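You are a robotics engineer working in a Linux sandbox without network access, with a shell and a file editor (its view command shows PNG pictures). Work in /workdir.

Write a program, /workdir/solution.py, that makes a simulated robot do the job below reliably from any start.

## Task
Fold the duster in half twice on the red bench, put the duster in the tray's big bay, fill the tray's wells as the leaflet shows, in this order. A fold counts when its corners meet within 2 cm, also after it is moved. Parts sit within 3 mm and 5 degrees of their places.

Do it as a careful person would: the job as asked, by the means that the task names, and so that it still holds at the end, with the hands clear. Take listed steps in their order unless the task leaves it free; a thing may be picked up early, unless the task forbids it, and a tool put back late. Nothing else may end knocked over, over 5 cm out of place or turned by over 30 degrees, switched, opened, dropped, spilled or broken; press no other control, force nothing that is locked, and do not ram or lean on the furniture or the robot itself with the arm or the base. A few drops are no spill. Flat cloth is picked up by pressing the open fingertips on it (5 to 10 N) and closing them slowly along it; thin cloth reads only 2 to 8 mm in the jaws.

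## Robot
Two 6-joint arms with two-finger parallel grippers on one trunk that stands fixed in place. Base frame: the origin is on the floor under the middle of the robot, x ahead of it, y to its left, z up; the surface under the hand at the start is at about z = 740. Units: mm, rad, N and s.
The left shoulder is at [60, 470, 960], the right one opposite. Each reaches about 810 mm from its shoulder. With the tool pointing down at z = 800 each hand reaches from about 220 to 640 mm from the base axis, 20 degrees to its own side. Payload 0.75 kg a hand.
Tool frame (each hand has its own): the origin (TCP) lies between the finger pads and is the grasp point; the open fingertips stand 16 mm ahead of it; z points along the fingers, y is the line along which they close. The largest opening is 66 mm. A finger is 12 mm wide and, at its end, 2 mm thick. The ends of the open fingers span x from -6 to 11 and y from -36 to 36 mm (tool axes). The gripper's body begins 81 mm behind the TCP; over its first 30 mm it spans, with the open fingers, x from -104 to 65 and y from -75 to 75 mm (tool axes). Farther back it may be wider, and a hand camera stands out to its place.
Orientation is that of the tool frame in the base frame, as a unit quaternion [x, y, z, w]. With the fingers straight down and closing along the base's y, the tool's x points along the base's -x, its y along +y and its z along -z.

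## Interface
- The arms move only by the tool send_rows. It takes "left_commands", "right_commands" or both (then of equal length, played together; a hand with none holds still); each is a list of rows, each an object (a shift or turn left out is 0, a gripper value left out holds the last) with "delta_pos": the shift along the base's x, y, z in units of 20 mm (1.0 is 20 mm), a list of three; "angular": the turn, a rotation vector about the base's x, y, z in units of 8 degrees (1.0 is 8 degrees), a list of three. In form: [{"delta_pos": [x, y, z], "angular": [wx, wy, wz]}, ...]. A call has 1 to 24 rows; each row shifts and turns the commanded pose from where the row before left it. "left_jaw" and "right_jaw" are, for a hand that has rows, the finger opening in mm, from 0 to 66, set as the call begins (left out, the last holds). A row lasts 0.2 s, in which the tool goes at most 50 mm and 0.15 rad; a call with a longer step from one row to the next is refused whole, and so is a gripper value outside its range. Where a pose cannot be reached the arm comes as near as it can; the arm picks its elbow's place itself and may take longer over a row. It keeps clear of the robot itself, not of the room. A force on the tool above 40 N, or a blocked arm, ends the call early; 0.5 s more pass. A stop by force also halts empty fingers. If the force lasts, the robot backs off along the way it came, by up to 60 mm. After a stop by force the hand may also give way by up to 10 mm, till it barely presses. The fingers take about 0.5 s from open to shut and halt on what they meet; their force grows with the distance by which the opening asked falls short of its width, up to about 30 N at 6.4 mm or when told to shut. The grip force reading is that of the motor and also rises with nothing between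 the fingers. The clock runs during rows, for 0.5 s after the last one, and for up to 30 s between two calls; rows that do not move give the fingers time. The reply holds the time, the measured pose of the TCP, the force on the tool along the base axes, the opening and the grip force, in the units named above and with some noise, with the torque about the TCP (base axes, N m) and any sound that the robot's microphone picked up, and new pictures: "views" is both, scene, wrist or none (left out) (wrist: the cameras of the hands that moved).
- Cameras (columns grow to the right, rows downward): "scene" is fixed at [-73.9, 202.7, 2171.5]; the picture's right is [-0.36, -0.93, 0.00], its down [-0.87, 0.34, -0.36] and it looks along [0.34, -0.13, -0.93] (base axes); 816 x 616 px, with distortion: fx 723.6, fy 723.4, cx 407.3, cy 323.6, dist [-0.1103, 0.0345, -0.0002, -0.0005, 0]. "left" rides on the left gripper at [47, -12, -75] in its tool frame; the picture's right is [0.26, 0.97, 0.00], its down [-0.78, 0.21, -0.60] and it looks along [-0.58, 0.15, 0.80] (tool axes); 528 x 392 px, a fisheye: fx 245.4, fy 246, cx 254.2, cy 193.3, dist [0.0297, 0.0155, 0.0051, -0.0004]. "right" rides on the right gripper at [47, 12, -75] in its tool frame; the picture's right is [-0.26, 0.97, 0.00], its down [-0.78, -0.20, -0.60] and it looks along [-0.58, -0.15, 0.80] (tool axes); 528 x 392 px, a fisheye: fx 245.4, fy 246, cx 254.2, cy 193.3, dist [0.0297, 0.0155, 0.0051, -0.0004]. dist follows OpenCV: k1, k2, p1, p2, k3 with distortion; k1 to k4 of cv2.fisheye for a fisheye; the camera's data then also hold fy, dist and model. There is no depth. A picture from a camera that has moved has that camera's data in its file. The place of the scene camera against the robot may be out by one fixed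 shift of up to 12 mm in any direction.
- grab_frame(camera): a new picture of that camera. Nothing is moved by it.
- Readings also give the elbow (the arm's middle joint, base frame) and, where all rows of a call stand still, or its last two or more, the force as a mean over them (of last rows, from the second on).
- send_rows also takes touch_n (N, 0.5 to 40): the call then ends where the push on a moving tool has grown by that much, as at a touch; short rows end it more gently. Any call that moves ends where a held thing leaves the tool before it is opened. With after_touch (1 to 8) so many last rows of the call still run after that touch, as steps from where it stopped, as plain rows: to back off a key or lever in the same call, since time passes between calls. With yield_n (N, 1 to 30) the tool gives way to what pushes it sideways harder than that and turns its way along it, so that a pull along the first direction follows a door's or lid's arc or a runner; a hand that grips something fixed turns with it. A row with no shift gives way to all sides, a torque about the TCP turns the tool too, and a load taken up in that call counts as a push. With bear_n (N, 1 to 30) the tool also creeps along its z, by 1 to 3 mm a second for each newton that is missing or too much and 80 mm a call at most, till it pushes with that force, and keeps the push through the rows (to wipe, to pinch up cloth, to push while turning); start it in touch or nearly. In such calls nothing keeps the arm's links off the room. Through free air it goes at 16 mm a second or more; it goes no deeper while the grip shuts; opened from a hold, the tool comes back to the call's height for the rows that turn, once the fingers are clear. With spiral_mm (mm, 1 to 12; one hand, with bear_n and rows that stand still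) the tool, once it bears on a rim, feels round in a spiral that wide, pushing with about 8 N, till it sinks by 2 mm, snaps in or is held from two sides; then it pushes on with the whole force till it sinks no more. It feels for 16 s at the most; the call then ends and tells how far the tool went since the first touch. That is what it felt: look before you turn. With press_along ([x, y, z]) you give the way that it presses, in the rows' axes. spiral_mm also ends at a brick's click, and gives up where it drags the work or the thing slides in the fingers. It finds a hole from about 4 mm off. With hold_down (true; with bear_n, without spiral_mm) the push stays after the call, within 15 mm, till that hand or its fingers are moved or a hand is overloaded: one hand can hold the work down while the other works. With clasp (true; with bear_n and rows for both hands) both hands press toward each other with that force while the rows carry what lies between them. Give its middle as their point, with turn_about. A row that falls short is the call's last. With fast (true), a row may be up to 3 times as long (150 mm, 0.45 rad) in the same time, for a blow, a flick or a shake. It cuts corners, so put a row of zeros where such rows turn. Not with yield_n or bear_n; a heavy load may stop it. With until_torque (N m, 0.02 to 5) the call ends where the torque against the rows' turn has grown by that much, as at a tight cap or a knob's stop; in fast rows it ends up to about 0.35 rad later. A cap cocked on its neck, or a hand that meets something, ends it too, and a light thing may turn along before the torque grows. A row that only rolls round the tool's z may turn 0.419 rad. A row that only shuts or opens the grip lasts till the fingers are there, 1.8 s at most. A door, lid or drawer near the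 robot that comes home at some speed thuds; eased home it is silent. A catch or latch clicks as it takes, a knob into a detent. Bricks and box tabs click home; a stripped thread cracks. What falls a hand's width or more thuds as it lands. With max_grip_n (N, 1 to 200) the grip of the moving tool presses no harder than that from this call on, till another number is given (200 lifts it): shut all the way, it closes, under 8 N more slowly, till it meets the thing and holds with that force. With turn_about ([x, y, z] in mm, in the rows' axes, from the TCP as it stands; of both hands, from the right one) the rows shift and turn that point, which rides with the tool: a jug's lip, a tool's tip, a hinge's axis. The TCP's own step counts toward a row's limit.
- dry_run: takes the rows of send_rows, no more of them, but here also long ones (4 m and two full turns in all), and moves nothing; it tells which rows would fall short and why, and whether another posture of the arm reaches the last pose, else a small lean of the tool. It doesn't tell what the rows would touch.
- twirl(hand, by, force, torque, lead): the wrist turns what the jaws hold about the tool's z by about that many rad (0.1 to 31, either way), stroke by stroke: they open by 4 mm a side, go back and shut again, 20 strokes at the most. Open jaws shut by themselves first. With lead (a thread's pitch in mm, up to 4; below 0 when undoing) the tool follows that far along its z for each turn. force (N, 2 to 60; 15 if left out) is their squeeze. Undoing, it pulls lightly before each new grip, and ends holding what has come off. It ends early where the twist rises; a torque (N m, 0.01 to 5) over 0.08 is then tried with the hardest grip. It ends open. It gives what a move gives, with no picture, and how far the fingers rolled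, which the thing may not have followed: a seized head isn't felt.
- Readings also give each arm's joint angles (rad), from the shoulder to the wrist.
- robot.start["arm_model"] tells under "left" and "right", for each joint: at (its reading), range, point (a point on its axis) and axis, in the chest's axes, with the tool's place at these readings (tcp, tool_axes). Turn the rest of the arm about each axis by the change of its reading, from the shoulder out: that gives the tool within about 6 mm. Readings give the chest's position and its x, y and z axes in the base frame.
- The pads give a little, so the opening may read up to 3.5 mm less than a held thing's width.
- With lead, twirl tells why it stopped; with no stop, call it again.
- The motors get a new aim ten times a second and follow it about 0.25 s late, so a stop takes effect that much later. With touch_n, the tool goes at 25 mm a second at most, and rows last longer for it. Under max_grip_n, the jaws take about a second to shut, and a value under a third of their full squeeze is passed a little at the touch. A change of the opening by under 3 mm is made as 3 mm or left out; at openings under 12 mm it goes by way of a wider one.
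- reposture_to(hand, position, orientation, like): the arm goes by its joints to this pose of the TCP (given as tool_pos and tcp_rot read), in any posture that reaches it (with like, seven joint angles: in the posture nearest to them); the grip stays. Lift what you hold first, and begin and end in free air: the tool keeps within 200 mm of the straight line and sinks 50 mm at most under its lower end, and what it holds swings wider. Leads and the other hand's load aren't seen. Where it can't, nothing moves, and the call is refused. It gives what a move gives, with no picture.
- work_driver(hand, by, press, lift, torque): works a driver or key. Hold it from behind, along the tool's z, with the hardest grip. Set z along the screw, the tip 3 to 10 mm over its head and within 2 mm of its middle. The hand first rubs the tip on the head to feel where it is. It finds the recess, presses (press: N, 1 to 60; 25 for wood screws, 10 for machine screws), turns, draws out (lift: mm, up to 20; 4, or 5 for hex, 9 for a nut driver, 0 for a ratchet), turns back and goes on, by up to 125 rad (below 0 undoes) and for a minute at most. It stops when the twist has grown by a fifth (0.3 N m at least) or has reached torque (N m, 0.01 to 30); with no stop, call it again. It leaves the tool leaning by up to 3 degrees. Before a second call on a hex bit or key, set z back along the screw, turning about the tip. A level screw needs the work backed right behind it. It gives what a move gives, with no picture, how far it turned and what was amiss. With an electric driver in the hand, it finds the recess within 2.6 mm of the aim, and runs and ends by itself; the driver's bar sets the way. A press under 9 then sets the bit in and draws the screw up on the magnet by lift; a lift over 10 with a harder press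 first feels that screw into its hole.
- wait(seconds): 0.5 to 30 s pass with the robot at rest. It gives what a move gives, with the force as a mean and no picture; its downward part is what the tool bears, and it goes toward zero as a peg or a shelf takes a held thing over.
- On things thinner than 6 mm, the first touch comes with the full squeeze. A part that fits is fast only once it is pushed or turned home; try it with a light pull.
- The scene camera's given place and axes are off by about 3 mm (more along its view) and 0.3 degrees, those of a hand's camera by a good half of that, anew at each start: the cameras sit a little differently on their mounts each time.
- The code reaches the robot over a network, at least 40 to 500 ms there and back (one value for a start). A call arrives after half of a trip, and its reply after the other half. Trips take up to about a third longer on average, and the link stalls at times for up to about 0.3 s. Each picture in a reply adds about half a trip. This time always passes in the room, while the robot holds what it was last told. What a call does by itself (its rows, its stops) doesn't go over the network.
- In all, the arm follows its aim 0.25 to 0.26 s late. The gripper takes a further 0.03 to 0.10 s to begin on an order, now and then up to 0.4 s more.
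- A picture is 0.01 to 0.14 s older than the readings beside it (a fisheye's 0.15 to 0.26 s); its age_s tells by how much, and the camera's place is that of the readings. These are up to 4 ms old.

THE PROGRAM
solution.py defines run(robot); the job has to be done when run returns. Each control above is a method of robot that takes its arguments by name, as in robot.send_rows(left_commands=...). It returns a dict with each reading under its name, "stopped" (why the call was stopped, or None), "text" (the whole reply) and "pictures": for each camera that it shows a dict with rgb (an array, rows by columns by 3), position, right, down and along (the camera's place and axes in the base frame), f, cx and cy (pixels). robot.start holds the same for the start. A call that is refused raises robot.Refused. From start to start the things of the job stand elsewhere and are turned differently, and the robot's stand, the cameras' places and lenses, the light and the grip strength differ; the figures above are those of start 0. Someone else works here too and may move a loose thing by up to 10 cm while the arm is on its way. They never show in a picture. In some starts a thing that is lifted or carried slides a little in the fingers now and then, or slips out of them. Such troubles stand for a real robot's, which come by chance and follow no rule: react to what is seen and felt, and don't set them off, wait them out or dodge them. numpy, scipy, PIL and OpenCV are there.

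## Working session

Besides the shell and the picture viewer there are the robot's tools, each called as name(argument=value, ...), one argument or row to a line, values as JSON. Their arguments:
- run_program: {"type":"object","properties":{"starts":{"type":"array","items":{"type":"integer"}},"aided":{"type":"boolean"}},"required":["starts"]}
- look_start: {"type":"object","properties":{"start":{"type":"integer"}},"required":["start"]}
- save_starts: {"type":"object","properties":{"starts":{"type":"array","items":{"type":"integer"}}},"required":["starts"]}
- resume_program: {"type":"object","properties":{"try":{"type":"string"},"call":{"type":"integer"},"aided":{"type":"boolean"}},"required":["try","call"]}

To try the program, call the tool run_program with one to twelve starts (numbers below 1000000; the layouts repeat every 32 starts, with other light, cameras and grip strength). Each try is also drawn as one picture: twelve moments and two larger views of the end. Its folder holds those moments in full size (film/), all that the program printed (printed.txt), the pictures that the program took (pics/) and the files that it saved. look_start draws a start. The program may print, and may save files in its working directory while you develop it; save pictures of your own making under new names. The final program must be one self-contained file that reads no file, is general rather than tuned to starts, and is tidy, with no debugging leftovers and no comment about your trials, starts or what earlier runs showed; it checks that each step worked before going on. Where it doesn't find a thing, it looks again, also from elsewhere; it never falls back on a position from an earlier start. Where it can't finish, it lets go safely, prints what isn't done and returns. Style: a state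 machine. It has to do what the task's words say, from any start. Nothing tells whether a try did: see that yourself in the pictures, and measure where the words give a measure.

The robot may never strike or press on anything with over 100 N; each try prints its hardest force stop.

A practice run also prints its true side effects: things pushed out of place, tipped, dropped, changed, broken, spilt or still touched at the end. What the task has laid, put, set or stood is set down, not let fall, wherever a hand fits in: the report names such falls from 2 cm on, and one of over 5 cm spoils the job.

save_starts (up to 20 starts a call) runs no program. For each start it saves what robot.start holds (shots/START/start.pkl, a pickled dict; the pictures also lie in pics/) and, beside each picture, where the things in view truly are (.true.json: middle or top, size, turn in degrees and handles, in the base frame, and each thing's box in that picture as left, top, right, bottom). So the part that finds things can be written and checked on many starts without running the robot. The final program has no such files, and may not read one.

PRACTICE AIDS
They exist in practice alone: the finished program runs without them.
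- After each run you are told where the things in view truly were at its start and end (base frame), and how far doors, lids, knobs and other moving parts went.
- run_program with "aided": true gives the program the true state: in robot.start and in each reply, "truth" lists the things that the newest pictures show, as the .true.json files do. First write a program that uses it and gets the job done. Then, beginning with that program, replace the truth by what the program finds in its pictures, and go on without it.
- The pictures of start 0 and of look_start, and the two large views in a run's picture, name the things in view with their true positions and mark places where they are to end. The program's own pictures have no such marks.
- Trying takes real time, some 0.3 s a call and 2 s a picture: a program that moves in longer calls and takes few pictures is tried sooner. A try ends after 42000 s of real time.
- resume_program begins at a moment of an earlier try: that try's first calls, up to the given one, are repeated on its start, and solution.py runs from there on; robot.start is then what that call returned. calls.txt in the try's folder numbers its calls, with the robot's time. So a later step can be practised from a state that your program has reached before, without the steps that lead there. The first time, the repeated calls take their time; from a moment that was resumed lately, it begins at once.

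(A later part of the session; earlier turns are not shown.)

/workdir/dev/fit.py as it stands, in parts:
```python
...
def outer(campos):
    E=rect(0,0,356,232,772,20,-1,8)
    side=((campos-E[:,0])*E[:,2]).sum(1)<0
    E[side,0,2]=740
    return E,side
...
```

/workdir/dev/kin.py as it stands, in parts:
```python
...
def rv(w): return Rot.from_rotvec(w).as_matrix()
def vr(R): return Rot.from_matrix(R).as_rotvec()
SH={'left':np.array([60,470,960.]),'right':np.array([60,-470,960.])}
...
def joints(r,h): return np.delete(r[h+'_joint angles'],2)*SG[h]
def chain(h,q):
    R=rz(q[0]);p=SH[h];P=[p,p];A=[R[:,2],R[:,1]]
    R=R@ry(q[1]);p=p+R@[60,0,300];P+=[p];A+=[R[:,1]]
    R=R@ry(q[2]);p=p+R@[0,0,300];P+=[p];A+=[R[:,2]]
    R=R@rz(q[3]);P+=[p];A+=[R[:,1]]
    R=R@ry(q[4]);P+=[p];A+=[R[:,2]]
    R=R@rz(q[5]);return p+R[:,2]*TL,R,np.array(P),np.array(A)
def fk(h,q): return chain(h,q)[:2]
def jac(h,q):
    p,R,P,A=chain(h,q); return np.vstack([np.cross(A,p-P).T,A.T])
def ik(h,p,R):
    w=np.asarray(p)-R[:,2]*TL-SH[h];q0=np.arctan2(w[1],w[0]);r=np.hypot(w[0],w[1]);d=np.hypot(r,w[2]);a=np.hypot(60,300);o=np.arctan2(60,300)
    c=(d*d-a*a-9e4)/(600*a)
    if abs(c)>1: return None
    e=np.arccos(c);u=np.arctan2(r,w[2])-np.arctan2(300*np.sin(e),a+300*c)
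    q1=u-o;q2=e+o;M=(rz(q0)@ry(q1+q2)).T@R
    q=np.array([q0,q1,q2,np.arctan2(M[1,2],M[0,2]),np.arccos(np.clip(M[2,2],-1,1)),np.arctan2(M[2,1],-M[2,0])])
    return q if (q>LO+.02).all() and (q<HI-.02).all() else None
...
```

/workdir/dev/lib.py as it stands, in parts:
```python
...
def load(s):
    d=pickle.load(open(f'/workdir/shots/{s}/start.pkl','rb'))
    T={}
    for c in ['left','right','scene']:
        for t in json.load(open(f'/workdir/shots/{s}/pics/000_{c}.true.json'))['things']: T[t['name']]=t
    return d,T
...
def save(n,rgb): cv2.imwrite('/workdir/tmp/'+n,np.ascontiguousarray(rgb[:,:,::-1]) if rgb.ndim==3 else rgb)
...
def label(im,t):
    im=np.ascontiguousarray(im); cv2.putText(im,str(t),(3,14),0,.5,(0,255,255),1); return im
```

View /workdir/tmp/a.png

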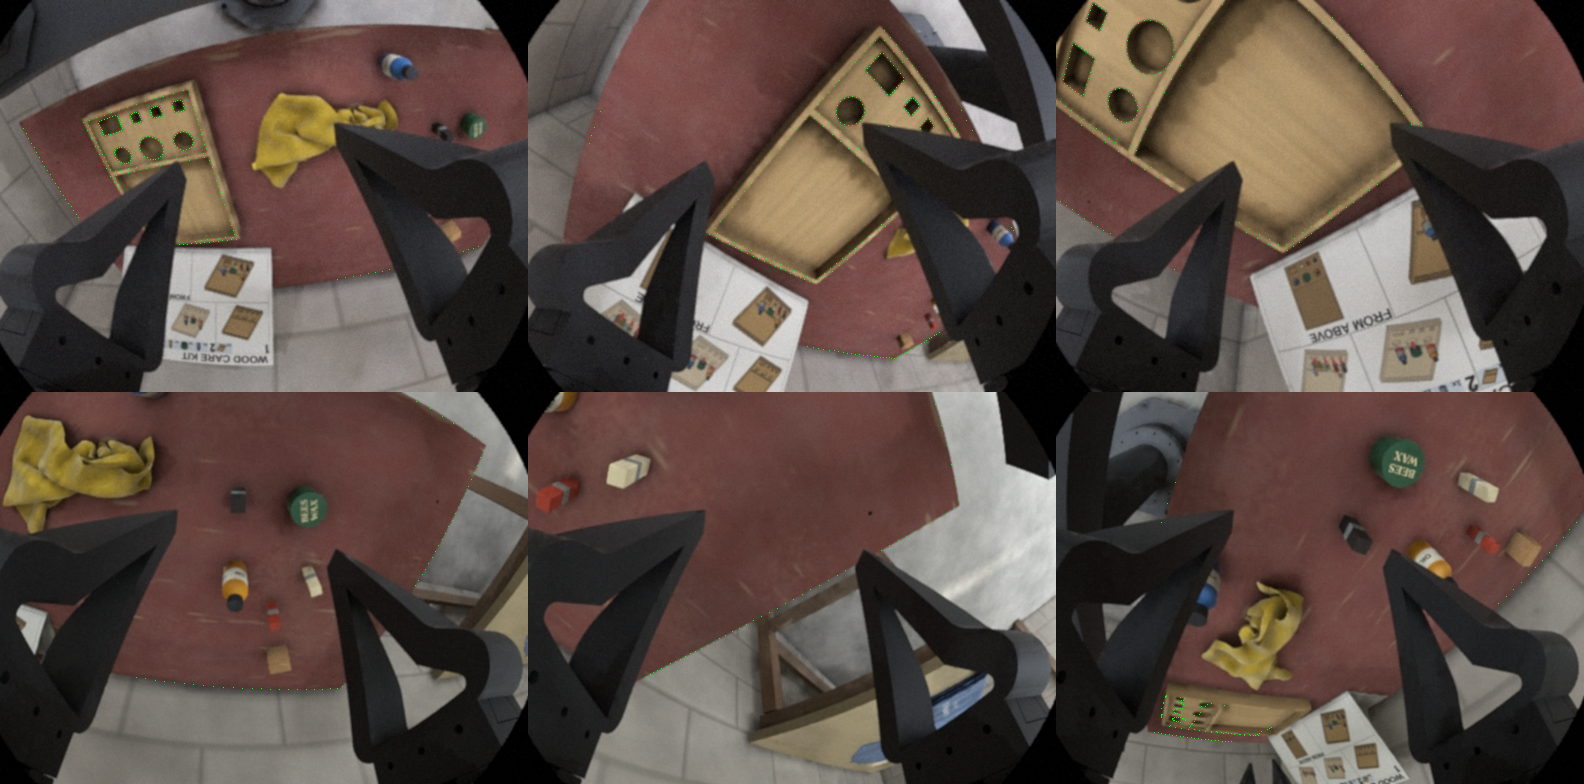

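```bash
cd /workdir/dev; pip list 2>/dev/null | head -30 | tr '\n' ';' | tr -s ' '; cat > fit3.py <<'E'
from fit import *
out=pickle.load(open('poses.pkl','rb'))
def grav(h,q):
    p,R,P,A=chain(h,q);g=np.array([0,0,-1.])
    com=P[4]+R[:,2]*90-R[:,0]*10
    t=lambda j,c:np.cross(c-P[j],g)@A[j]/1000
    fa=(P[2]+P[3])/2;ua=(P[1]+P[2])/2
    return np.array([0,t(1,com)+t(1,fa)*.7+t(1,ua)*.8,t(2,com)+.7*t(2,fa),t(3,com),t(4,com),t(5,com)])
def sk(v): return np.cross(np.eye(3),v)
W=np.array([1,1,1,200,200,200.]);d=np.pi/180
def bases(h,q,sg):
    p,R=fk(h,q);J=jac(h,q)*d;Z=np.zeros((3,3));g=grav(h,q)
    return dict(off=J,grav=J*g,bl=J*np.tanh(g*200),dir=J*sg,tool=np.block([[R,Z],[Z,R*d]]),base=np.block([[np.eye(3),-sk(p-SH[h])*d],[Z,np.eye(3)*d]]),gain=J*(q-[.5,.4,1.4,0,1.3,0]),wrot=np.vstack([Z,np.eye(3)*d]),s1=np.hstack([J*np.sin(q),J*np.cos(q)]),s2=np.hstack([J*np.sin(2*q),J*np.cos(2*q)]))
for i,s in enumerate((2,15,31)):
    h='right';L=pickle.load(open(f'../runs/006_start{s}/log.pkl','rb'));X=[];Y=[]
    for k,((cm,r),(e,m,n,res,sd)) in enumerate(zip(L,out[s,h])):
        if sd>2.5 or k==0: continue
        c=Cam(r['pictures'][h]);D=e.R@c.R.T;tcp=np.array(r[h+'_tool_pos']);q=joints(r,h)
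        Y.append(np.r_[e.p+D@(tcp-c.p)-tcp,vr(D)]*W);X.append(bases(h,q,np.sign(q-joints(L[k-1][1],h))))
    Y=np.array(Y);print(s,len(Y),Y.mean(0),Y.std(0))
    for names in (['off'],['off','tool'],['off','tool','base'],['off','tool','wrot'],['off','tool','grav'],['off','tool','gain'],['off','tool','base','grav'],['off','tool','base','dir'],['off','tool','base','gain'],['off','tool','base','grav','gain','bl']):
        A=np.vstack([np.hstack([x[n] for n in names])*W[:,None] for x in X]);y=Y.ravel()
        c=np.linalg.solve(A.T@A+.01*np.eye(A.shape[1]),A.T@y);print('  ',names,(A@c-y).reshape(-1,6).std(0), c if names in(['off','tool'],['off','tool','grav']) else '')
E
python3 fit3.py
```

```text
2 43 [-1.25 -0.18 -2.24 -4.66 -2.73 17.25] [7.83 1.72 1.41 3.37 2.39 1.05]
   ['off'] [7.61 1.29 1.1  1.14 0.69 0.5 ] 
   ['off', 'tool'] [7.59 1.19 1.03 0.89 0.84 0.43] [ 0.61 -0.29  0.69 -1.5  -0.7  -2.    0.69 -0.42  1.07 -0.1   0.19 -2.  ]
   ['off', 'tool', 'base'] [7.3  1.07 0.95 1.   0.83 0.86] 
   ['off', 'tool', 'wrot'] [7.58 1.2  1.   0.92 0.86 0.44] 
   ['off', 'tool', 'grav'] [7.   1.37 1.66 1.   1.4  0.35] [  0.63  -0.39   5.49  -1.52  -0.53  -1.99   0.44  -0.39   1.98  -0.14   0.12  -1.99   0.     0.09 -12.76  -0.17  11.16   3.78]
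   ['off', 'tool', 'gain'] [7.47 1.37 1.01 0.91 0.93 0.46] 
   ['off', 'tool', 'base', 'grav'] [6.91 1.21 1.32 1.08 1.21 0.48] 
   ['off', 'tool', 'base', 'dir'] [7.26 1.07 0.93 1.03 0.9  0.9 ] 
   ['off', 'tool', 'base', 'gain'] [7.24 1.08 0.91 1.07 0.94 0.75] 
   ['off', 'tool', 'base', 'grav', 'gain', 'bl'] [6.65 1.26 1.56 1.11 1.08 0.63] 
15 43 [ 0.59  0.74 -3.12 -5.15 -5.18  1.4 ] [4.03 1.65 1.33 2.17 2.04 1.34]
   ['off'] [3.82 1.8  0.92 1.04 0.73 0.48] 
   ['off', 'tool'] [3.73 1.03 0.81 1.   0.65 0.33] [ 0.93 -0.49  0.86 -2.34 -1.12  0.67 -1.22  1.12  2.79 -0.17 -0.03  0.67]
   ['off', 'tool', 'base'] [3.59 0.95 0.87 0.98 0.68 0.49] 
   ['off', 'tool', 'wrot'] [3.73 1.02 0.79 0.94 0.67 0.3 ] 
   ['off', 'tool', 'grav'] [3.44 1.08 0.97 1.01 0.9  0.31] [ 0.94 -0.62  3.3  -2.35 -1.05  0.67 -1.31  1.13  3.3  -0.19 -0.05  0.67  0.    0.15 -6.44 -1.14  5.38  0.75]
   ['off', 'tool', 'gain'] [3.66 1.08 0.8  1.   0.68 0.37] 
   ['off', 'tool', 'base', 'grav'] [3.4  0.98 0.94 0.99 0.86 0.32] 
   ['off', 'tool', 'base', 'dir'] [3.57 0.97 0.82 0.99 0.72 0.49] 
   ['off', 'tool', 'base', 'gain'] [3.56 0.92 0.85 1.01 0.71 0.45] 
   ['off', 'tool', 'base', 'grav', 'gain', 'bl'] [3.25 0.98 1.05 1.02 0.81 0.4 ] 
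31 41 [ -1.16   4.14  -0.64 -11.91 -11.29  17.02] [7.81 3.58 2.23 3.51 2.86 2.45]
   ['off'] [7.93 2.45 1.44 1.13 0.74 0.57] 
   ['off', 'tool'] [7.43 2.02 1.38 1.15 0.69 0.68] [ 2.12 -0.66  1.52 -4.69 -2.54 -0.67  1.29  3.54 -1.95 -0.03 -0.07 -0.67]
   ['off', 'tool', 'base'] [7.39 1.3  1.08 1.13 0.66 0.38] 
   ['off', 'tool', 'wrot'] [7.39 1.99 1.33 1.13 0.8  0.34] 
   ['off', 'tool', 'grav'] [7.46 2.   1.21 1.11 0.66 0.55] [ 2.13 -1.22  1.3  -4.72 -2.41 -0.66  1.11  3.59 -0.89 -0.07 -0.05 -0.66  0.    0.62  0.51  4.48  2.19 -4.72]
   ['off', 'tool', 'gain'] [7.45 2.01 1.1  1.13 0.69 0.53] 
   ['off', 'tool', 'base', 'grav'] [7.38 1.24 1.09 1.2  0.65 0.41] 
   ['off', 'tool', 'base', 'dir'] [7.39 1.29 1.08 1.1  0.66 0.36] 
   ['off', 'tool', 'base', 'gain'] [7.14 1.24 1.23 1.31 0.93 0.55] 
   ['off', 'tool', 'base', 'grav', 'gain', 'bl'] [6.96 1.28 1.23 1.25 1.11 0.71] 
```

```bash
cd /workdir/dev; python3 - <<'E'
s=open('fit3.py').read()
s=s.replace("if sd>2.5 or k==0: continue","if sd>2.5 or k==0 or res>.25: continue")
s=s.replace("c=np.linalg.solve(A.T@A+.01*np.eye(A.shape[1]),A.T@y);print('  ',names,(A@c-y).reshape(-1,6).std(0),","""w=np.ones(len(y))
        for _ in range(8):
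            c=np.linalg.solve(A.T@(A*w[:,None])+.01*np.eye(A.shape[1]),A.T@(y*w));e=np.linalg.norm((A@c-y).reshape(-1,6),axis=1);w=np.repeat(e<4*np.median(e),6)*1.
        print('  ',names,int((w==0).sum()/6),(A@c-y)[w>0].reshape(-1,6).std(0),""").replace("c if names in(['off','tool'],['off','tool','grav'])","c if names in(['off','tool','base'],)")
s=s.replace("['off','tool','base','grav','gain','bl'])","['off','tool','base','grav','gain','bl'],['off','tool','base','bl'],['off','tool','base','s1','s2'],['off','tool','base','bl','dir','grav'])")
open('fit3.py','w').write(s)
E
python3 fit3.py
```

```text
2 38 [ 0.09 -0.08 -2.06 -4.98 -2.71 17.2 ] [1.15 1.77 1.29 3.34 2.31 0.94]
   ['off'] 0 [1.07 1.3  1.1  1.12 0.34 0.36] 
   ['off', 'tool'] 0 [0.55 0.91 0.83 0.87 0.45 0.31] 
   ['off', 'tool', 'base'] 3 [0.44 0.48 0.41 0.47 0.25 0.23] [ 0.31 -1.05  0.09 -1.68  0.01 -1.97 -0.26 -0.63  3.16 -0.03  0.04 -1.97  0.04  0.87 -0.46 -0.12  0.83  0.31]
   ['off', 'tool', 'wrot'] 0 [0.55 0.91 0.83 0.85 0.41 0.28] 
   ['off', 'tool', 'grav'] 0 [0.6  0.91 0.83 0.76 0.41 0.27] 
   ['off', 'tool', 'gain'] 0 [0.41 0.91 0.86 0.79 0.44 0.34] 
   ['off', 'tool', 'base', 'grav'] 3 [0.45 0.47 0.4  0.43 0.24 0.22] 
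   ['off', 'tool', 'base', 'dir'] 3 [0.43 0.48 0.41 0.47 0.25 0.24] 
   ['off', 'tool', 'base', 'gain'] 3 [0.35 0.44 0.43 0.44 0.23 0.23] 
   ['off', 'tool', 'base', 'grav', 'gain', 'bl'] 3 [0.34 0.44 0.42 0.42 0.25 0.18] 
   ['off', 'tool', 'base', 'bl'] 2 [0.45 0.49 0.56 0.54 0.31 0.17] 
   ['off', 'tool', 'base', 's1', 's2'] 3 [0.31 0.42 0.4  0.44 0.23 0.22] 
   ['off', 'tool', 'base', 'bl', 'dir', 'grav'] 3 [0.45 0.46 0.38 0.4  0.26 0.18] 
15 41 [ 1.23  0.79 -3.01 -5.2  -5.15  1.34] [1.49 1.66 1.26 2.17 2.07 1.28]
   ['off'] 0 [1.53 1.9  0.93 0.93 0.55 0.41] 
   ['off', 'tool'] 0 [0.66 0.92 0.73 0.91 0.42 0.26] 
   ['off', 'tool', 'base'] 0 [0.6  0.87 0.73 0.89 0.4  0.26] [ 0.36 -0.44  0.46 -2.31 -0.73  0.56 -1.67  0.5   4.17 -0.15  0.03  0.56 -1.03  1.7  -0.51 -0.03 -0.06  0.36]
   ['off', 'tool', 'wrot'] 3 [0.61 0.57 0.49 0.54 0.33 0.3 ] 
   ['off', 'tool', 'grav'] 0 [0.67 0.91 0.71 0.9  0.42 0.24] 
   ['off', 'tool', 'gain'] 0 [0.56 0.9  0.73 0.9  0.43 0.28] 
   ['off', 'tool', 'base', 'grav'] 0 [0.61 0.85 0.73 0.86 0.41 0.26] 
   ['off', 'tool', 'base', 'dir'] 0 [0.6  0.88 0.72 0.88 0.4  0.26] 
   ['off', 'tool', 'base', 'gain'] 0 [0.51 0.82 0.74 0.87 0.41 0.29] 
   ['off', 'tool', 'base', 'grav', 'gain', 'bl'] 0 [0.51 0.83 0.74 0.85 0.4  0.25] 
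   ['off', 'tool', 'base', 'bl'] 0 [0.6  0.87 0.74 0.88 0.41 0.23] 
   ['off', 'tool', 'base', 's1', 's2'] 0 [0.49 0.78 0.73 0.87 0.4  0.25] 
   ['off', 'tool', 'base', 'bl', 'dir', 'grav'] 0 [0.63 0.85 0.69 0.84 0.43 0.23] 
31 39 [ -1.08   4.32  -0.43 -11.93 -11.28  17.03] [8.   3.57 2.07 3.6  2.92 2.51]
   ['off'] 1 [2.52 2.23 1.23 1.02 0.56 0.44] 
   ['off', 'tool'] 1 [1.09 1.7  1.29 1.02 0.5  0.34] 
   ['off', 'tool', 'base'] 2 [0.53 0.9  0.6  0.87 0.43 0.23] [ 0.77 -0.36 -0.34 -4.77 -1.28 -0.93 -0.28  1.87  1.94 -0.06  0.06 -0.93 -6.63  3.61 -1.66 -0.13  0.17  0.77]
   ['off', 'tool', 'wrot'] 1 [1.01 1.64 1.2  1.03 0.54 0.22] 
   ['off', 'tool', 'grav'] 1 [0.98 1.73 0.97 0.94 0.46 0.24] 
   ['off', 'tool', 'gain'] 1 [0.81 1.38 1.07 0.96 0.54 0.34] 
   ['off', 'tool', 'base', 'grav'] 4 [0.49 0.59 0.56 0.58 0.38 0.23] 
   ['off', 'tool', 'base', 'dir'] 2 [0.55 0.89 0.62 0.84 0.4  0.24] 
   ['off', 'tool', 'base', 'gain'] 4 [0.44 0.57 0.61 0.6  0.34 0.23] 
   ['off', 'tool', 'base', 'grav', 'gain', 'bl'] 4 [0.38 0.56 0.6  0.56 0.36 0.22] 
   ['off', 'tool', 'base', 'bl'] 2 [0.54 0.91 0.6  0.84 0.43 0.22] 
   ['off', 'tool', 'base', 's1', 's2'] 4 [0.41 0.55 0.6  0.59 0.37 0.21] 
   ['off', 'tool', 'base', 'bl', 'dir', 'grav'] 2 [0.57 0.88 0.6  0.8  0.41 0.24] 
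```

```bash
cd /workdir/dev; cat > a1.py <<'E'
from kin import *;from lib import *
from scipy.optimize import least_squares
np.set_printoptions(suppress=True,linewidth=160,precision=2)
def lev(h,q):
    p,R,P,A=chain(h,q);t=lambda c:(np.cross(c-P,[0,0,-1.])*A).sum(1)/1000
    return t(P[2]),t(P[3]),t(P[3]+R[:,2]*100),t(P[3]-R[:,0]*100)-t(P[3])
X=[];k=0
for s in (2,15,31):
  L=pickle.load(open(f'../runs/006_start{s}/log.pkl','rb'))
  for h in ('left','right'):
    for (c0,_),(c,r) in zip(L[1:],L[2:]):
        w=vr(c[h][1]@c0[h][1].T)
        Q=[ik(h,c0[h][0]+(c[h][0]-c0[h][0])*t,rv(w*t)@c0[h][1]) for t in np.linspace(0,1,12)]
        if Q[-1][2]<.6: continue
        q=joints(r,h);J=np.linalg.inv(jac(h,Q[-1]))@np.block([[np.eye(3),np.zeros((3,3))],[np.zeros((3,3)),c[h][1]/100]])
        X.append((k,np.diff(Q,axis=0),Q[-1]-q,J,np.array(lev(h,q))))
    k+=1
K=np.array([x[0] for x in X]);DQ,E,J,G=[np.array([x[i] for x in X]) for i in (1,2,3,4)]
def f(x):
    sag=np.zeros_like(E);a=x[6:]
    sag[:,1]=a[0]*G[:,0,1]+a[1]*G[:,2,1];sag[:,2]=a[2]*G[:,2,2];sag[:,3]=a[3]*G[:,2,3]+a[4]*G[:,3,3];sag[:,4]=a[5]*G[:,2,4]+a[6]*G[:,3,4];sag[:,5]=a[7]*G[:,3,5]
    fr=abs(x[:6]+abs(sag)*np.array([0,a[8],a[9],0,0,0]));e=np.zeros_like(E)
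    for i in range(11): e=np.clip(e+DQ[:,i]*1e3,-fr,fr)
    return (1e3*(E+np.einsum('nij,nj->ni',J,x[16:].reshape(6,6)[K]))-e-sag).ravel()
x=least_squares(f,np.r_[2,15,7,1,3,4,-np.ones(8)*10,0,0,np.zeros(36)],loss='soft_l1',f_scale=2).x
print(x[:6],x[6:16]);print(x[16:].reshape(6,6));r=f(x).reshape(-1,6)
for k in range(6): print(r[K==k].std(0))
E
python3 a1.py
```

```text
[ 2.55  8.94 12.89  2.18  3.16  2.98] [-12.18 -48.77 -13.33 -49.57  -0.11 -85.91  -3.99 -11.65   0.41  -1.45]
[[-0.4  -1.55  6.49  1.11 -1.46 -0.12]
 [-0.18 -0.36  5.91 -1.54 -0.97 -0.33]
 [-0.55 -1.42  6.86  0.92 -1.34 -0.35]
 [ 0.43 -1.07  6.42 -1.65 -1.04 -0.4 ]
 [-2.11 -0.91  7.2   1.2  -1.45 -0.1 ]
 [ 0.82 -0.32  7.94 -1.81 -1.38 -0.31]]
[3.84 2.6  4.52 3.32 4.47 5.54]
[2.66 3.62 4.62 4.07 4.84 5.96]
[3.99 3.2  4.63 3.56 4.08 5.03]
[2.85 3.77 5.46 4.25 5.51 6.3 ]
[3.95 3.42 5.35 3.62 3.88 5.85]
[2.3  3.8  5.21 3.66 5.57 5.39]
```

```bash
mkdir -p /workdir/dev/src; cd /workdir/dev; cat > src/00_head.py <<'E'
"""Pack the wood care kit: spread and fold the duster, stow it, then fill the tray's wells.

Lengths are in mm and angles in rad. Places are given in the base frame; each arm is
calibrated against the bench and the tray, so that its true pose is known.
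"""
import copy
import itertools
from dataclasses import dataclass, field

import cv2
import numpy as np
from scipy import ndimage
from scipy.optimize import least_squares
from scipy.spatial.transform import Rotation

BENCH_Z = 740.0
BENCH_SIZE = (680.0, 1280.0)
TRAY_SIZE = (356.0, 232.0)
TRAY_RIM_Z = BENCH_Z + 32
TRAY_PLATE_Z = BENCH_Z + 24
TRAY_FLOOR_Z = BENCH_Z + 8
BIG_BAY = (63.0, 0.0, 214.0, 216.0)     # middle and size in the tray's frame
WELL_BAY = (-111.0, 0.0, 118.0, 216.0)

# The leaflet's plan in the order of its steps: middle and size of each part's well.
WELLS = {
    "soap bottle": (-80.0, -68.0, 38.0),
    "beeswax tin": (-80.0, 0.0, 50.0),
    "oil bottle": (-80.0, 68.0, 38.0),
    "cork rubber": (-145.0, -66.0, 32.0, 48.0),
    "cream filler stick": (-145.0, -6.0, 20.0, 20.0),
    "red filler stick": (-145.0, 37.0, 20.0, 20.0),
    "black filler stick": (-145.0, 80.0, 20.0, 20.0),
}

HANDS = ("left", "right")
OPEN = 66.0
TIP = 16.0
UP = np.array([0.0, 0.0, 1.0])
DOWN = np.diag([-1.0, 1.0, -1.0])
DEG = np.pi / 180


class Trouble(Exception):
    """A step could not be carried out."""
E
cat > src/10_geom.py <<'E'
# ---------------------------------------------------------------- geometry

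def rot_z(a):
    c, s = np.cos(a), np.sin(a)
    return np.array([[c, -s, 0], [s, c, 0], [0, 0, 1]])


def rot_y(a):
    c, s = np.cos(a), np.sin(a)
    return np.array([[c, 0, s], [0, 1, 0], [-s, 0, c]])


def turn(vector):
    return cv2.Rodrigues(np.array(vector, float))[0]


def turn_of(matrix):
    return Rotation.from_matrix(matrix).as_rotvec()


def norm(v):
    return np.linalg.norm(v, axis=-1)


def unit(v):
    v = np.asarray(v, float)
    return v / np.maximum(norm(v), 1e-9)[..., None]


def wrap(angle, period=2 * np.pi):
    return (angle + period / 2) % period - period / 2


def heading(v):
    return np.arctan2(v[1], v[0])


def along(angle):
    return np.array([np.cos(angle), np.sin(angle), 0.0])


def at_height(p, z):
    return np.array([p[0], p[1], z], float)


def attitude(yaw, tilt=(0.0, 0.0, 0.0)):
    """Tool axes: pointing down, the camera facing along yaw, then tipped by a level turn."""
    return turn(tilt) @ rot_z(yaw) @ DOWN


def leaning(direction, angle):
    """The level turn that swings downward fingers toward a heading."""
    return along(direction - np.pi / 2) * angle


def tilt_of(axes):
    z = axes[:, 2]
    return leaning(heading(z), np.arccos(np.clip(-z[2], -1, 1)))


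def yaw_of(axes):
    return heading(-(turn(-tilt_of(axes)) @ axes)[:, 0])


def to_world(place, points):
    """Points of a level frame at place = (x, y, yaw) in the base frame."""
    return np.asarray(points, float) @ rot_z(place[2]).T + at_height(place, 0)


def to_local(place, points):
    return (np.asarray(points, float) - at_height(place, 0)) @ rot_z(place[2])


def segment_distance(points, a, b):
    share = np.clip((points - a) @ (b - a) / max((b - a) @ (b - a), 1e-9), 0, 1)
    return norm(points - a - np.multiply.outer(share, b - a))


class View:
    """A picture with its camera's place and lens."""

    def __init__(self, picture):
        self.rgb = np.ascontiguousarray(picture["rgb"])
        self.position = np.array(picture["position"], float)
        u, _, v = np.linalg.svd(np.array([picture[k] for k in ("right", "down", "along")]).T)
        self.axes = u @ v
        self.focal = np.array([picture["f"], picture.get("fy", picture["f"])], float)
        self.centre = np.array([picture["cx"], picture["cy"]], float)
        self.dist = np.array(picture.get("dist", np.zeros(5)), float)
        self.fisheye = picture.get("model") == "fisheye"
        self.clear = np.ones(self.rgb.shape[:2], np.uint8)
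        self.reading = None
        self.tool = None

    def placed(self, position, axes):
        other = copy.copy(self)
        other.position, other.axes = position, axes
        return other

    def nudged(self, change):
        return self.placed(self.position + change[:3], turn(change[3:] * DEG) @ self.axes)

    def project(self, points):
        q = (np.asarray(points, float) - self.position) @ self.axes
        if self.fisheye:
            r = np.hypot(q[..., 0], q[..., 1]) + 1e-9
            t = np.arctan2(r, q[..., 2])
            scale = t * np.polyval([*self.dist[::-1], 1], np.minimum(t * t, 3)) / r
            return q[..., :2] * scale[..., None] * self.focal + self.centre
        depth = np.maximum(q[..., 2], 1)
        x, y = q[..., 0] / depth, q[..., 1] / depth
        k1, k2, p1, p2, k3 = self.dist
        r2 = np.minimum(x * x + y * y, 1.5)
        gain = 1 + r2 * (k1 + r2 * (k2 + r2 * k3)) + np.clip(2 * (p1 * y + p2 * x), -.1, .1)
        return np.stack([x * gain + p2 * r2, y * gain + p1 * r2], -1) * self.focal + self.centre

    def rays(self, pixels):
        pixels = np.asarray(pixels, float)
        lens = np.array([[self.focal[0], 0, self.centre[0]],
                         [0, self.focal[1], self.centre[1]], [0, 0, 1]])
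        undistort = cv2.fisheye.undistortPoints if self.fisheye else cv2.undistortPoints
        flat = undistort(pixels.reshape(-1, 1, 2).copy(), lens, self.dist).reshape(-1, 2)
        rays = unit(np.c_[flat, np.ones(len(flat))]) @ self.axes.T
        return rays.reshape(pixels.shape[:-1] + (3,))

    def hit(self, pixels, z):
        rays = self.rays(pixels)
        reach = (z - self.position[2]) / np.minimum(rays[..., 2], -1e-3)
        return self.position + rays * reach[..., None]

    def sample(self, image, points, mode=cv2.INTER_LINEAR):
        return sample(image, self.project(points), mode)

    def sees(self, points):
        return self.sample(self.clear, points, cv2.INTER_NEAREST) > 0


def sample(image, pixels, mode=cv2.INTER_LINEAR):
    """Values of an image at an array of pixels; zero outside it."""
    grid = np.clip(pixels, -99, 9999).astype(np.float32)
    values = cv2.remap(image, grid.reshape(-1, grid.shape[-2], 2), None, mode)
    return values.reshape(grid.shape[:-1] + image.shape[2:])
E
cat > src/20_arm.py <<'E'
# ---------------------------------------------------------------- arms

UPPER_ARM = np.array([60.0, 0.0, 300.0])
FOREARM = 300.0
HAND_LENGTH = 199.7
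JOINT_FRICTION = np.array([2.2, 14.0, 6.5, 1.0, 3.0, 3.0]) * 1e-3   # as lag behind the aim


class Arm:
    """Kinematics of one arm, its readings, and the error between read and true poses.

    The error holds six joint offsets, a shift and turn of the shoulder, and a shift and
    turn of the camera on its mount (mm and degrees).
    """

    def __init__(self, name, start):
        model = start["arm_model"][name]
        self.name = name
        self.side = 1 if name == "left" else -1
        self.shoulder = np.round(start["chest position"]) + model["point"][1]
        self.signs = np.array([-self.side, 1, 1, -self.side, 1, -self.side])
        self.low, self.high = np.delete(model["range"], 2, axis=0).T
        self.error = np.zeros(18)
        self.lag = np.zeros(6)
        self.read(start)
        self.resync()
        view = View(start["pictures"][name])
        p, axes = self.read_pose
        self.mount = (view.position - p) @ axes, axes.T @ view.axes

    def read(self, reply):
        self.read_pose = (np.array(reply[self.name + "_tool_pos"], float),
                          Rotation.from_quat(reply[self.name + "_tcp_rot"]).as_matrix())
        self.joints = np.delete(reply[self.name + "_joint angles"], 2) * self.signs
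        self.gap = reply[self.name + "_finger_gap"]
        self.force = np.array(reply.get(self.name + "_mean force", reply[self.name + "_ft_force"]))
        self.p, self.axes = self.true_pose(*self.read_pose, self.joints)

    def resync(self):
        """Take the pose that the arm has come to rest in as the one it aims at."""
        self.p, self.axes = self.true_pose(*self.read_pose, self.joints)
        self.aim = self.p, self.axes
        self.aim_joints = self.solve(*self.read_pose)
        self.command = self.offset(*self.read_pose, self.aim_joints,
                                   self.sag(self.aim_joints) + self.lag)

    def chain(self, q):
        """Elbow, wrist, TCP and the axes of the forearm's end and of the tool."""
        axes = rot_z(q[0]) @ rot_y(q[1])
        elbow = self.shoulder + axes @ UPPER_ARM
        fore = axes @ rot_y(q[2]) @ rot_z(q[3])
        wrist = elbow + fore[:, 2] * FOREARM
        tool = fore @ rot_y(q[4]) @ rot_z(q[5])
        return elbow, wrist, wrist + tool[:, 2] * HAND_LENGTH, fore, tool

    def solve(self, p, axes):
        """Joint angles for a read pose; the elbow is straight where it is too far."""
        wrist = p - axes[:, 2] * HAND_LENGTH - self.shoulder
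        upper, crook = norm(UPPER_ARM), np.arctan2(UPPER_ARM[0], UPPER_ARM[2])
        cosine = (wrist @ wrist - upper ** 2 - FOREARM ** 2) / (2 * upper * FOREARM)
        bend = np.arccos(np.clip(cosine, -1, 1))
        lift = (np.arctan2(norm(wrist[:2]), wrist[2])
                - np.arctan2(FOREARM * np.sin(bend), upper + FOREARM * np.cos(bend)))
        rest = (rot_z(heading(wrist)) @ rot_y(lift + bend)).T @ axes
        return np.array([heading(wrist), lift - crook, bend + crook, heading(rest[:, 2]),
                         np.arccos(np.clip(rest[2, 2], -1, 1)), np.arctan2(rest[2, 1], -rest[2, 0])])

    def slack(self, p, axes):
        """The least angle by which a true pose keeps the joints off their ends."""
        q = self.as_read(p, axes)[2]
        return min(*(q - self.low), *(self.high - q), (q[2] - 0.42) / 2, q[4] - 0.12)

    def reaches(self, p, axes):
        return self.slack(p, axes) > 0.02

    def offset(self, p, axes, q, change):
        before, after = self.chain(q), self.chain(q + change)
        return p + after[2] - before[2], after[4] @ before[4].T @ axes

    def sag(self, q):
        """How far the joints' aims must lead for the arm to hang at q."""
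        elbow, wrist, _, fore, tool = self.chain(q)
        out, hand = along(q[0]), tool[:, 2] * 100
        moment = np.cross(hand, -UP) @ fore
        return -1e-6 * np.array([
            0, out @ (12 * (elbow - self.shoulder) + 49 * (wrist + hand - self.shoulder)),
            13 * out @ (wrist + hand - elbow), 50 * moment[2], 86 * moment[1], 0])

    def true_pose(self, p, axes, q, error=None):
        error = self.error if error is None else error
        p, axes = self.offset(p, axes, q, error[:6] * DEG)
        base = turn(error[9:12] * DEG)
        return self.shoulder + error[6:9] + base @ (p - self.shoulder), base @ axes

    def as_read(self, p, axes):
        """The readings (place, axes, joints) at which the tool truly has this pose."""
        read_p, read_axes = p, axes
        for _ in range(3):
            got_p, got_axes = self.true_pose(read_p, read_axes, self.solve(read_p, read_axes))
            read_p, read_axes = read_p + p - got_p, read_axes @ got_axes.T @ axes
        read_axes = turn(turn_of(read_axes))
        return read_p, read_axes, self.solve(read_p, read_axes)

    def locate(self, view, error=None):
        """The view of this hand's camera from where it truly was."""
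        error = self.error if error is None else error
        p, axes = self.true_pose(*view.reading, error)
        view = view.placed(p + axes @ (self.mount[0] + error[12:15]),
                           axes @ turn(error[15:] * DEG) @ self.mount[1])
        view.tool = p, axes
        return view

    def view(self, picture):
        view = View(picture)
        axes = view.axes @ self.mount[1].T
        view.reading = view.position - axes @ self.mount[0], axes, self.joints
        view.clear = finger_free(view.placed(*self.mount), self.gap)
        return self.locate(view)

    def bearing(self, p):
        return heading(p - self.shoulder)

    def unfold(self, p, axes):
        """A pose as seven numbers that can be blended without passing the wrist's end."""
        bearing = self.bearing(p)
        return np.r_[p, bearing + wrap(yaw_of(axes) - bearing), tilt_of(axes)]

    def row_to(self, p, axes):
        """The row that brings the tool to a true pose, allowing for sag and friction."""
        read_p, read_axes, q = self.as_read(p, axes)
        self.lag = np.clip(self.lag + 12 * (q - self.aim_joints), -JOINT_FRICTION, JOINT_FRICTION)
        command = self.offset(read_p, read_axes, q, self.sag(q) + self.lag)
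        row = np.r_[command[0] - self.command[0], turn_of(command[1] @ self.command[1].T)]
        self.aim, self.aim_joints, self.command = (p, axes), q, command
        return row


class Rig:
    """Moves the arms between true poses and takes pictures."""

    def __init__(self, robot):
        self.robot = robot
        self.left, self.right = (Arm(name, robot.start) for name in HANDS)
        self.arms = self.left, self.right
        self.scene_error = np.zeros(6)
        self.halt = None

    def take(self, reply):
        for arm in self.arms:
            arm.read(reply)
        short = [key for key in reply if "out of reach" in key]
        self.halt = reply["stopped"] or (short[0] if short else None)

    def send(self, rows, jaws=None, **options):
        """Play rows (arm -> array) in as many calls as it takes; False if they were cut short."""
        for arm, gap in (jaws or {}).items():
            options[arm.name + "_jaw"] = float(np.clip(gap, 0, OPEN))
        count = len(next(iter(rows.values())))
        for part in np.array_split(np.arange(count), -(-count // 24)):
            for arm, table in rows.items():
                options[arm.name + "_commands"] = [
                    {"delta_pos": (row[:3] / 20).tolist(), "angular": (row[3:] / (8 * DEG)).tolist()}
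                    for row in np.asarray(table, float)[part]]
            self.take(self.robot.send_rows(**options))
            if self.halt:
                for arm in rows:
                    arm.resync()
                return False
        return True

    def move(self, routes, speed=180.0, jaws=None, free=True, rest=1, **options):
        """Lead arms through their waypoints (arm -> list of true poses), keeping in step.

        After a free move the arm is taken to be where it was aimed, so that the next move
        makes up for what it missed. Without free, a miss stays on as a push.
        """
        rows = {arm: [] for arm in routes}
        marks = {arm: [arm.unfold(*pose) for pose in (arm.aim, *route)]
                 for arm, route in routes.items()}
        for leg in range(len(next(iter(routes.values())))):
            spans = {arm: mark[leg + 1] - mark[leg] for arm, mark in marks.items()}
            count = int(np.ceil(max(max(norm(s[:3]) / (0.2 * speed), norm(s[3:]) / 0.125, 0.5)
                                    for s in spans.values())))
            for step in range(1, count + 1):
                now = {arm: marks[arm][leg] + span * step / count for arm, span in spans.items()}
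                row = {arm: arm.row_to(m[:3], attitude(m[3], m[4:])) for arm, m in now.items()}
                pieces = 1 + int(max(max(norm(r[:3]) / 49, norm(r[3:]) / 0.148) for r in row.values()))
                for arm in routes:
                    rows[arm] += [row[arm] / pieces] * pieces
        done = self.send({arm: table + [np.zeros(6)] * rest for arm, table in rows.items()},
                         jaws, **options)
        if free:
            for arm in routes:
                arm.resync()
        return done

    def settle(self, poses, within=1.5, tries=3):
        """Correct arms in free air (arm -> true pose) till they are there."""
        for _ in range(tries):
            off = {arm: [pose] for arm, pose in poses.items()
                   if norm(arm.p - pose[0]) > within
                   or norm(turn_of(pose[1] @ arm.axes.T)) > within * 0.7 * DEG}
            if not off:
                return
            self.move(off)

    def grip(self, jaws, rows=3, **options):
        return self.send({arm: np.zeros((rows, 6)) for arm in jaws}, jaws, **options)

    def look(self, arm):
        return arm.view(self.robot.grab_frame(camera=arm.name)["pictures"][arm.name])

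    def scene_view(self, picture):
        view = View(picture).nudged(self.scene_error)
        view.clear = arm_free(view, {arm: arm.joints for arm in self.arms})
        return view

    def overview(self):
        return self.scene_view(self.robot.grab_frame(camera="scene")["pictures"]["scene"])
E
cat > src/25_mask.py <<'E'
def finger_free(view, gap):
    return view.clear


def arm_free(view, postures):
    return view.clear
E
cat > devtail.py <<'E'


# ---- development only
import pickle as _pk, traceback as _tb, time as _time, base64 as _b64, zlib as _zl
_LOG=[];_TXT=open('log.txt','w');_STATE=[]
def dbg(*a):
    with np.printoptions(precision=1,suppress=True,linewidth=200):
        _TXT.write('[%d|%d] '%(len(_LOG)-1,_Rec.n)+' '.join(('%.2f'%x if isinstance(x,(float,np.floating)) else str(x)) for x in a)+'\n');_TXT.flush()
def _pack(r):
    r=dict(r);r.pop('text',None)
    r['pictures']={k:{**p,'rgb':cv2.imencode('.png',np.ascontiguousarray(p['rgb']))[1]} for k,p in r.get('pictures',{}).items()}
    return r
class _Rec:
    n=0
    def __init__(s,robot):
        s._r=robot;s.start=robot.start;s.Refused=robot.Refused;_LOG.append(('start',{},_pack(robot.start)));s.truth={};s._t(robot.start)
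    def _t(s,r):
        t=r.get('truth') or []
        for x in (t['things'] if isinstance(t,dict) else t): s.truth[x['name']]=x
    def __getattr__(s,n):
        def f(**k):
            r=getattr(s._r,n)(**k);_LOG.append((n,k,_pack(r)));s._t(r);s.last=r;_Rec.n+=n not in('grab_frame','dry_run')
            for l in r['text'].split('\n'):
                if l and not l.startswith(('t:','left_','right_','chest','picture','truth')) and 'joints allow' not in l: dbg('   >>',l[:250])
            return r
        return f
def _wrap(main):
    def run(robot):
        try: main(_Rec(robot))
        except Exception: dbg(_tb.format_exc());print(_tb.format_exc()[-600:])
        _pk.dump((_LOG,_STATE),open('log.pkl','wb'))
    return run
E
cat > build.sh <<'E'
#!/bin/bash
# build.sh [experiment.py]  -> dev build ; build.sh final -> clean build
cd /workdir/dev
python3 - "$@" <<'P'
import sys,glob,re
src='\n\n'.join(open(f).read().rstrip('\n')+'\n' for f in sorted(glob.glob('src/*.py')))
open('sol.py','w').write(src+'\ndef dbg(*a):\n    if VERBOSE: print(*a)\nVERBOSE=False\ndef keep(*a): pass\n')
if sys.argv[1:]==['final']:
    src=''.join(l for l in src.splitlines(True) if not re.match(r'\s*(dbg|keep)\(',l))
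    open('../solution.py','w').write(src)
elif sys.argv[1:]:
    open('../solution.py','w').write(src+open('devtail.py').read()+''.join(open(f).read() for f in sys.argv[1:])+'\nrun=_wrap(run)\n')
P
E
chmod +x build.sh
cat > exp2.py <<'E'
def run(robot):
    g=Rig(robot);L,R=g.arms
    def st(tag,a):
        dbg(tag,a.p,'miss',a.p-T[a][0],'F',a.force,'gap',a.gap,g.halt)
    T={}
    def go(a,p,ax,**k):
        T[a]=(np.array(p,float),ax);dbg('slack',a.slack(*T[a]));g.move({a:[T[a]]},**k);st('go',a)
    def see(*arms):
        g.overview()
        for a in arms: g.look(a)
        d=robot.truth['duster'];dbg(d['own_corners'],d['lies_open'])
    go(L,[380,250,950],attitude(-.7));go(R,[480,-305,850],attitude(0))
    for gap in (66,50,36,18,0):
        g.grip({L:gap,R:gap});g.look(L);g.look(R);dbg(L.gap,R.gap)
    c=np.array(robot.truth['duster']['own_corners'][2]);d=unit(at_height(np.array(robot.truth['duster']['centre'])-c,0));p=c+d*22
    ax=attitude(R.bearing(p),leaning(R.bearing(p),20*DEG))
    go(R,p-ax[:,2]*60,ax,jaws={R:40})
    for i in range(2): go(R,*T[R])
    see(R)
    go(R,p-ax[:,2]*24,ax,speed=60)
    for k in range(6):
        go(R,p-ax[:,2]*(20-k*3),ax,speed=60,free=False,rest=3)
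    g.look(R)
    g.grip({R:0},rows=6,max_grip_n=40);st('closed',R);g.look(R)
    go(R,p+UP*80,ax,speed=100);see(R)
    for z in (900,1000,1100,1170):
        p=np.array([450,-60,z]);ax=attitude(R.bearing(p),leaning(R.bearing(p),(z-800)*.15*DEG))
        go(R,p,ax);see(L)
    g.look(R)
    for p in ([450,-60,1050],[400,-80,900],[300,-110,765]):
        p=np.array(p);go(R,p,attitude(R.bearing(p),leaning(R.bearing(p),20*DEG)));see(L)
    g.grip({R:40});go(R,[300,-250,950],attitude(.8));see(L,R)
E
./build.sh exp2.py
```

```text
(no output)
```

run_program(
  starts=[15],
  aided=true,
)

```text
start 15: the program ran to its end; ended at 66 s after 62 calls; force stops 0; side effects: none; picture: runs/007_start15/film.png
truly, at the start (base frame, mm): duster middle [456.0, 40.0, 757.0], its own corners [[419.0, 146.0, 741.0], [447.0, 49.0, 741.0], [510.0, -114.0, 741.0], [407.0, 86.0, 743.0]], 27% lying open; red bench top [590.0, 0.0, 740.0], turned -90.0 degrees; tray's big bay top [531.0, -305.0, 748.0], turned -90.0 degrees; oil bottle middle [726.0, 278.0, 785.0], turned 133.0 degrees; beeswax tin middle [312.0, 276.0, 758.0], turned 134.0 degrees; soap bottle middle [534.0, 452.0, 785.0], turned -15.0 degrees; black filler stick middle [645.0, 395.0, 768.0], turned -81.0 degrees; red filler stick middle [324.0, 357.0, 768.0], turned 19.0 degrees; cream filler stick middle [486.0, 330.0, 768.0], turned -73.0 degrees; cork rubber middle [452.0, 254.0, 765.0], turned -163.0 degrees; wooden kit tray middle [468.0, -305.0, 756.0], turned -90.0 degrees
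truly, at the end (base frame, mm): duster middle [375.0, -74.0, 754.0], its own corners [[358.0, -56.0, 741.0], [492.0, -68.0, 757.0], [336.0, -110.0, 771.0], [369.0, -125.0, 741.0]], 21% lying open; red bench top [590.0, 0.0, 740.0], turned -90.0 degrees; tray's big bay top [531.0, -305.0, 748.0], turned -90.0 degrees; oil bottle middle [726.0, 278.0, 785.0], turned 133.0 degrees; beeswax tin middle [312.0, 276.0, 758.0], turned 134.0 degrees; soap bottle middle [534.0, 452.0, 785.0], turned -15.0 degrees; black filler stick middle [645.0, 395.0, 768.0], turned -81.0 degrees; red filler stick middle [324.0, 357.0, 768.0], turned 19.0 degrees; cream filler stick middle [486.0, 330.0, 768.0], turned -73.0 degrees; cork rubber middle [452.0, 254.0, 765.0], turned -163.0 degrees; wooden kit tray middle [468.0, -305.0, 756.0], turned -90.0 degrees
```

```bash
cd /workdir; cat runs/007_start15/log.txt
```

```text
[0|0] slack 0.67
[1|1] go [380.1 250.3 948.2] miss [ 0.1  0.3 -1.8] F [ 4.  -2.5  2. ] gap 66.00 None
[1|1] slack 0.60
[2|2] go [ 481.  -303.9  848.3] miss [ 1.   1.1 -1.7] F [-3.4 -0.2  1.4] gap 66.00 None
[4|3]    >> taken
[5|3]    >> taken
[5|3] 66.00 66.00
[7|4]    >> taken
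[8|4]    >> taken
[8|4] 50.20 50.20
[10|5]    >> taken
[11|5]    >> taken
[11|5] 36.00 36.00
[13|6]    >> taken
[14|6]    >> taken
[14|6] 18.20 18.20
[16|7]    >> taken
[17|7]    >> taken
[17|7] 0.00 0.00
[17|7] slack 0.51
[18|8] go [ 486.2 -104.9  799.4] miss [-0.9  1.6  2. ] F [-5.4 -4.4  0.5] gap 39.90 None
[18|8] slack 0.51
[19|9] go [ 487.2 -106.8  797.7] miss [ 0.1 -0.3  0.3] F [-5.4 -4.2  1.7] gap 39.90 None
[19|9] slack 0.51
[20|10] go [ 487.5 -106.8  797.8] miss [ 0.4 -0.3  0.4] F [2.  1.4 2.7] gap 39.90 None
[21|10]    >> taken
[22|10]    >> taken
[22|10] [[419.0, 146.0, 741.0], [447.0, 49.0, 741.0], [510.0, -114.0, 741.0], [407.0, 86.0, 743.0]] 0.27
[22|10] slack 0.41
[23|11] go [495.5 -98.3 764. ] miss [-1.   0.3  0.4] F [-5.6 -5.1  2.5] gap 39.90 None
[23|11] slack 0.40
[24|12] go [498.  -98.2 760.3] miss [ 0.5 -0.5  0.5] F [-5.8 -4.4  2.3] gap 39.90 None
[24|12] slack 0.39
[25|13] go [501.2 -95.1 759.9] miss [2.9 1.9 2.9] F [-6.1 -5.3  3.3] gap 39.90 None
[25|13] slack 0.38
[26|14] go [502.7 -95.  759.9] miss [3.6 1.3 5.7] F [-6.3 -4.5  5.5] gap 40.30 None
[26|14] slack 0.37
[27|15] go [504.9 -93.5 759.9] miss [5.  2.2 8.6] F [-6.1 -4.6  7.8] gap 40.30 None
[27|15] slack 0.36
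[28|16] go [506.5 -91.9 759.8] miss [ 5.9  3.1 11.3] F [-6.  -5.2 10.2] gap 39.90 None
[28|16] slack 0.35
[29|17] go [508.1 -90.5 759.6] miss [ 6.7  3.8 13.9] F [-6.2 -5.2 12. ] gap 39.90 None
[30|17]    >> taken
[31|18] closed [508.9 -88.5 759.3] miss [ 7.5  5.8 13.6] F [-4.1 -2.3  9.8] gap 2.00 None
[32|18]    >> taken
[32|18] slack 0.44
[33|19] go [502.9 -97.  812. ] miss [ 0.2 -3.8 -9. ] F [-0.1 -0.3 -3.3] gap 2.00 None
[34|19]    >> taken
[35|19]    >> taken
[35|19] [[419.0, 147.0, 741.0], [447.0, 48.0, 741.0], [512.0, -119.0, 783.0], [381.0, 47.0, 741.0]] 0.27
[35|19] slack 0.39
[36|20] go [450.3 -59.4 900.6] miss [0.3 0.6 0.6] F [-0.3  0.8 -3.3] gap 2.00 None
[37|20]    >> taken
[38|20]    >> taken
[38|20] [[424.0, 145.0, 744.0], [440.0, 36.0, 741.0], [458.0, -76.0, 859.0], [379.0, 31.0, 741.0]] 0.21
[38|20] slack 0.45
[39|21] go [ 450.9  -59.  1000.7] miss [0.9 1.  0.7] F [5.7 7.3 1.7] gap 2.00 None
[40|21]    >> taken
[41|21]    >> taken
[41|21] [[450.0, 129.0, 741.0], [456.0, -31.0, 742.0], [460.0, -74.0, 966.0], [384.0, -110.0, 774.0]] 0.16
[41|21] slack 0.46
[42|22] go [ 451.9  -59.4 1099.8] miss [ 1.9  0.6 -0.2] F [ 0.5  0.2 -3.4] gap 2.00 None
[43|22]    >> taken
[44|22]    >> taken
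[44|22] [[385.0, 16.0, 741.0], [505.0, -41.0, 830.0], [463.0, -70.0, 1066.0], [396.0, -71.0, 864.0]] 0.12
[44|22] slack 0.44
[45|23] go [ 448.8  -59.8 1171.3] miss [-1.2  0.2  1.3] F [ 0.9  1.  -2.8] gap 2.00 None
[46|23]    >> taken
[47|23]    >> taken
[47|23] [[396.0, -2.0, 788.0], [516.0, -42.0, 908.0], [457.0, -63.0, 1136.0], [398.0, -69.0, 932.0]] 0.11
[48|23]    >> taken
[48|23] slack 0.24
[49|24] go [ 449.2  -61.1 1056.6] miss [-0.8 -1.1  6.6] F [-6.8 -7.3 -5. ] gap 2.00 None
[50|24]    >> taken
[51|24]    >> taken
[51|24] [[358.0, -54.0, 743.0], [488.0, -23.0, 781.0], [468.0, -77.0, 1019.0], [387.0, -92.0, 829.0]] 0.10
[51|24] slack 0.58
[52|25] go [399.2 -80.6 895.7] miss [-0.8 -0.6 -4.3] F [1.5 0.5 2.1] gap 2.00 None
[53|25]    >> taken
[54|25]    >> taken
[54|25] [[358.0, -55.0, 741.0], [495.0, -74.0, 760.0], [417.0, -95.0, 857.0], [367.0, -123.0, 741.0]] 0.15
[54|25] slack 0.14
[55|26] go [ 301.9 -106.2  767.4] miss [1.9 3.8 2.4] F [1.8 1.4 2.3] gap 2.00 None
[56|26]    >> taken
[57|26]    >> taken
[57|26] [[358.0, -55.0, 741.0], [493.0, -70.0, 757.0], [330.0, -120.0, 765.0], [369.0, -125.0, 741.0]] 0.20
[58|27] slack 0.79
[59|28] go [ 298.5 -253.5  946.6] miss [-1.5 -3.5 -3.4] F [-0.1  0.6 -3.8] gap 39.90 None
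[60|28]    >> taken
[61|28]    >> taken
[62|28]    >> taken
[62|28] [[358.0, -56.0, 741.0], [492.0, -68.0, 757.0], [336.0, -110.0, 771.0], [369.0, -125.0, 741.0]] 0.21
```

```bash
cd /workdir/dev; cat >> lib.py <<'E'
import glob
np.set_printoptions(suppress=True,linewidth=180,precision=2)
def rundir(n,s=None):
    return sorted(glob.glob(f'/workdir/runs/{int(n):03d}_start{s if s is not None else "*"}')+glob.glob(f'/workdir/runs/{int(n):03d}_start{s}_*'))[0]
class Log:
    def __init__(s,n,st=None):
        s.dir=rundir(n,st);s.L,s.S=pickle.load(open(s.dir+'/log.pkl','rb'))
    def reply(s,i):
        r=dict(s.L[i][2]);r['pictures']={k:{**p,'rgb':cv2.imdecode(p['rgb'],1)} for k,p in r['pictures'].items()};return r
    def pic(s,i,cam=None):
        P=s.reply(i)['pictures'];return P[cam] if cam else next(iter(P.values()))
    def idx(s,cam,a=0,b=10**9): return [i for i,l in enumerate(s.L) if cam in l[2]['pictures'] and a<=i<=b]
def fitto(im,w,h): return cv2.resize(im,(w,h),interpolation=cv2.INTER_AREA if w<im.shape[1] else cv2.INTER_CUBIC)
E
sed -i "s/'picture','truth'/'picture','truth','taken'/" devtail.py
python3 -c "
from lib import *
G=Log(7)
ims=[label(G.pic(i)['rgb'],i) for i in (22,30,32,44,47,48)]+[label(fitto(G.pic(i)['rgb'][200:494,200:596],528,392),i) for i in (40,46,60)]
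save('a.png',grid(ims,3))
"
```

```text
(no output)
```

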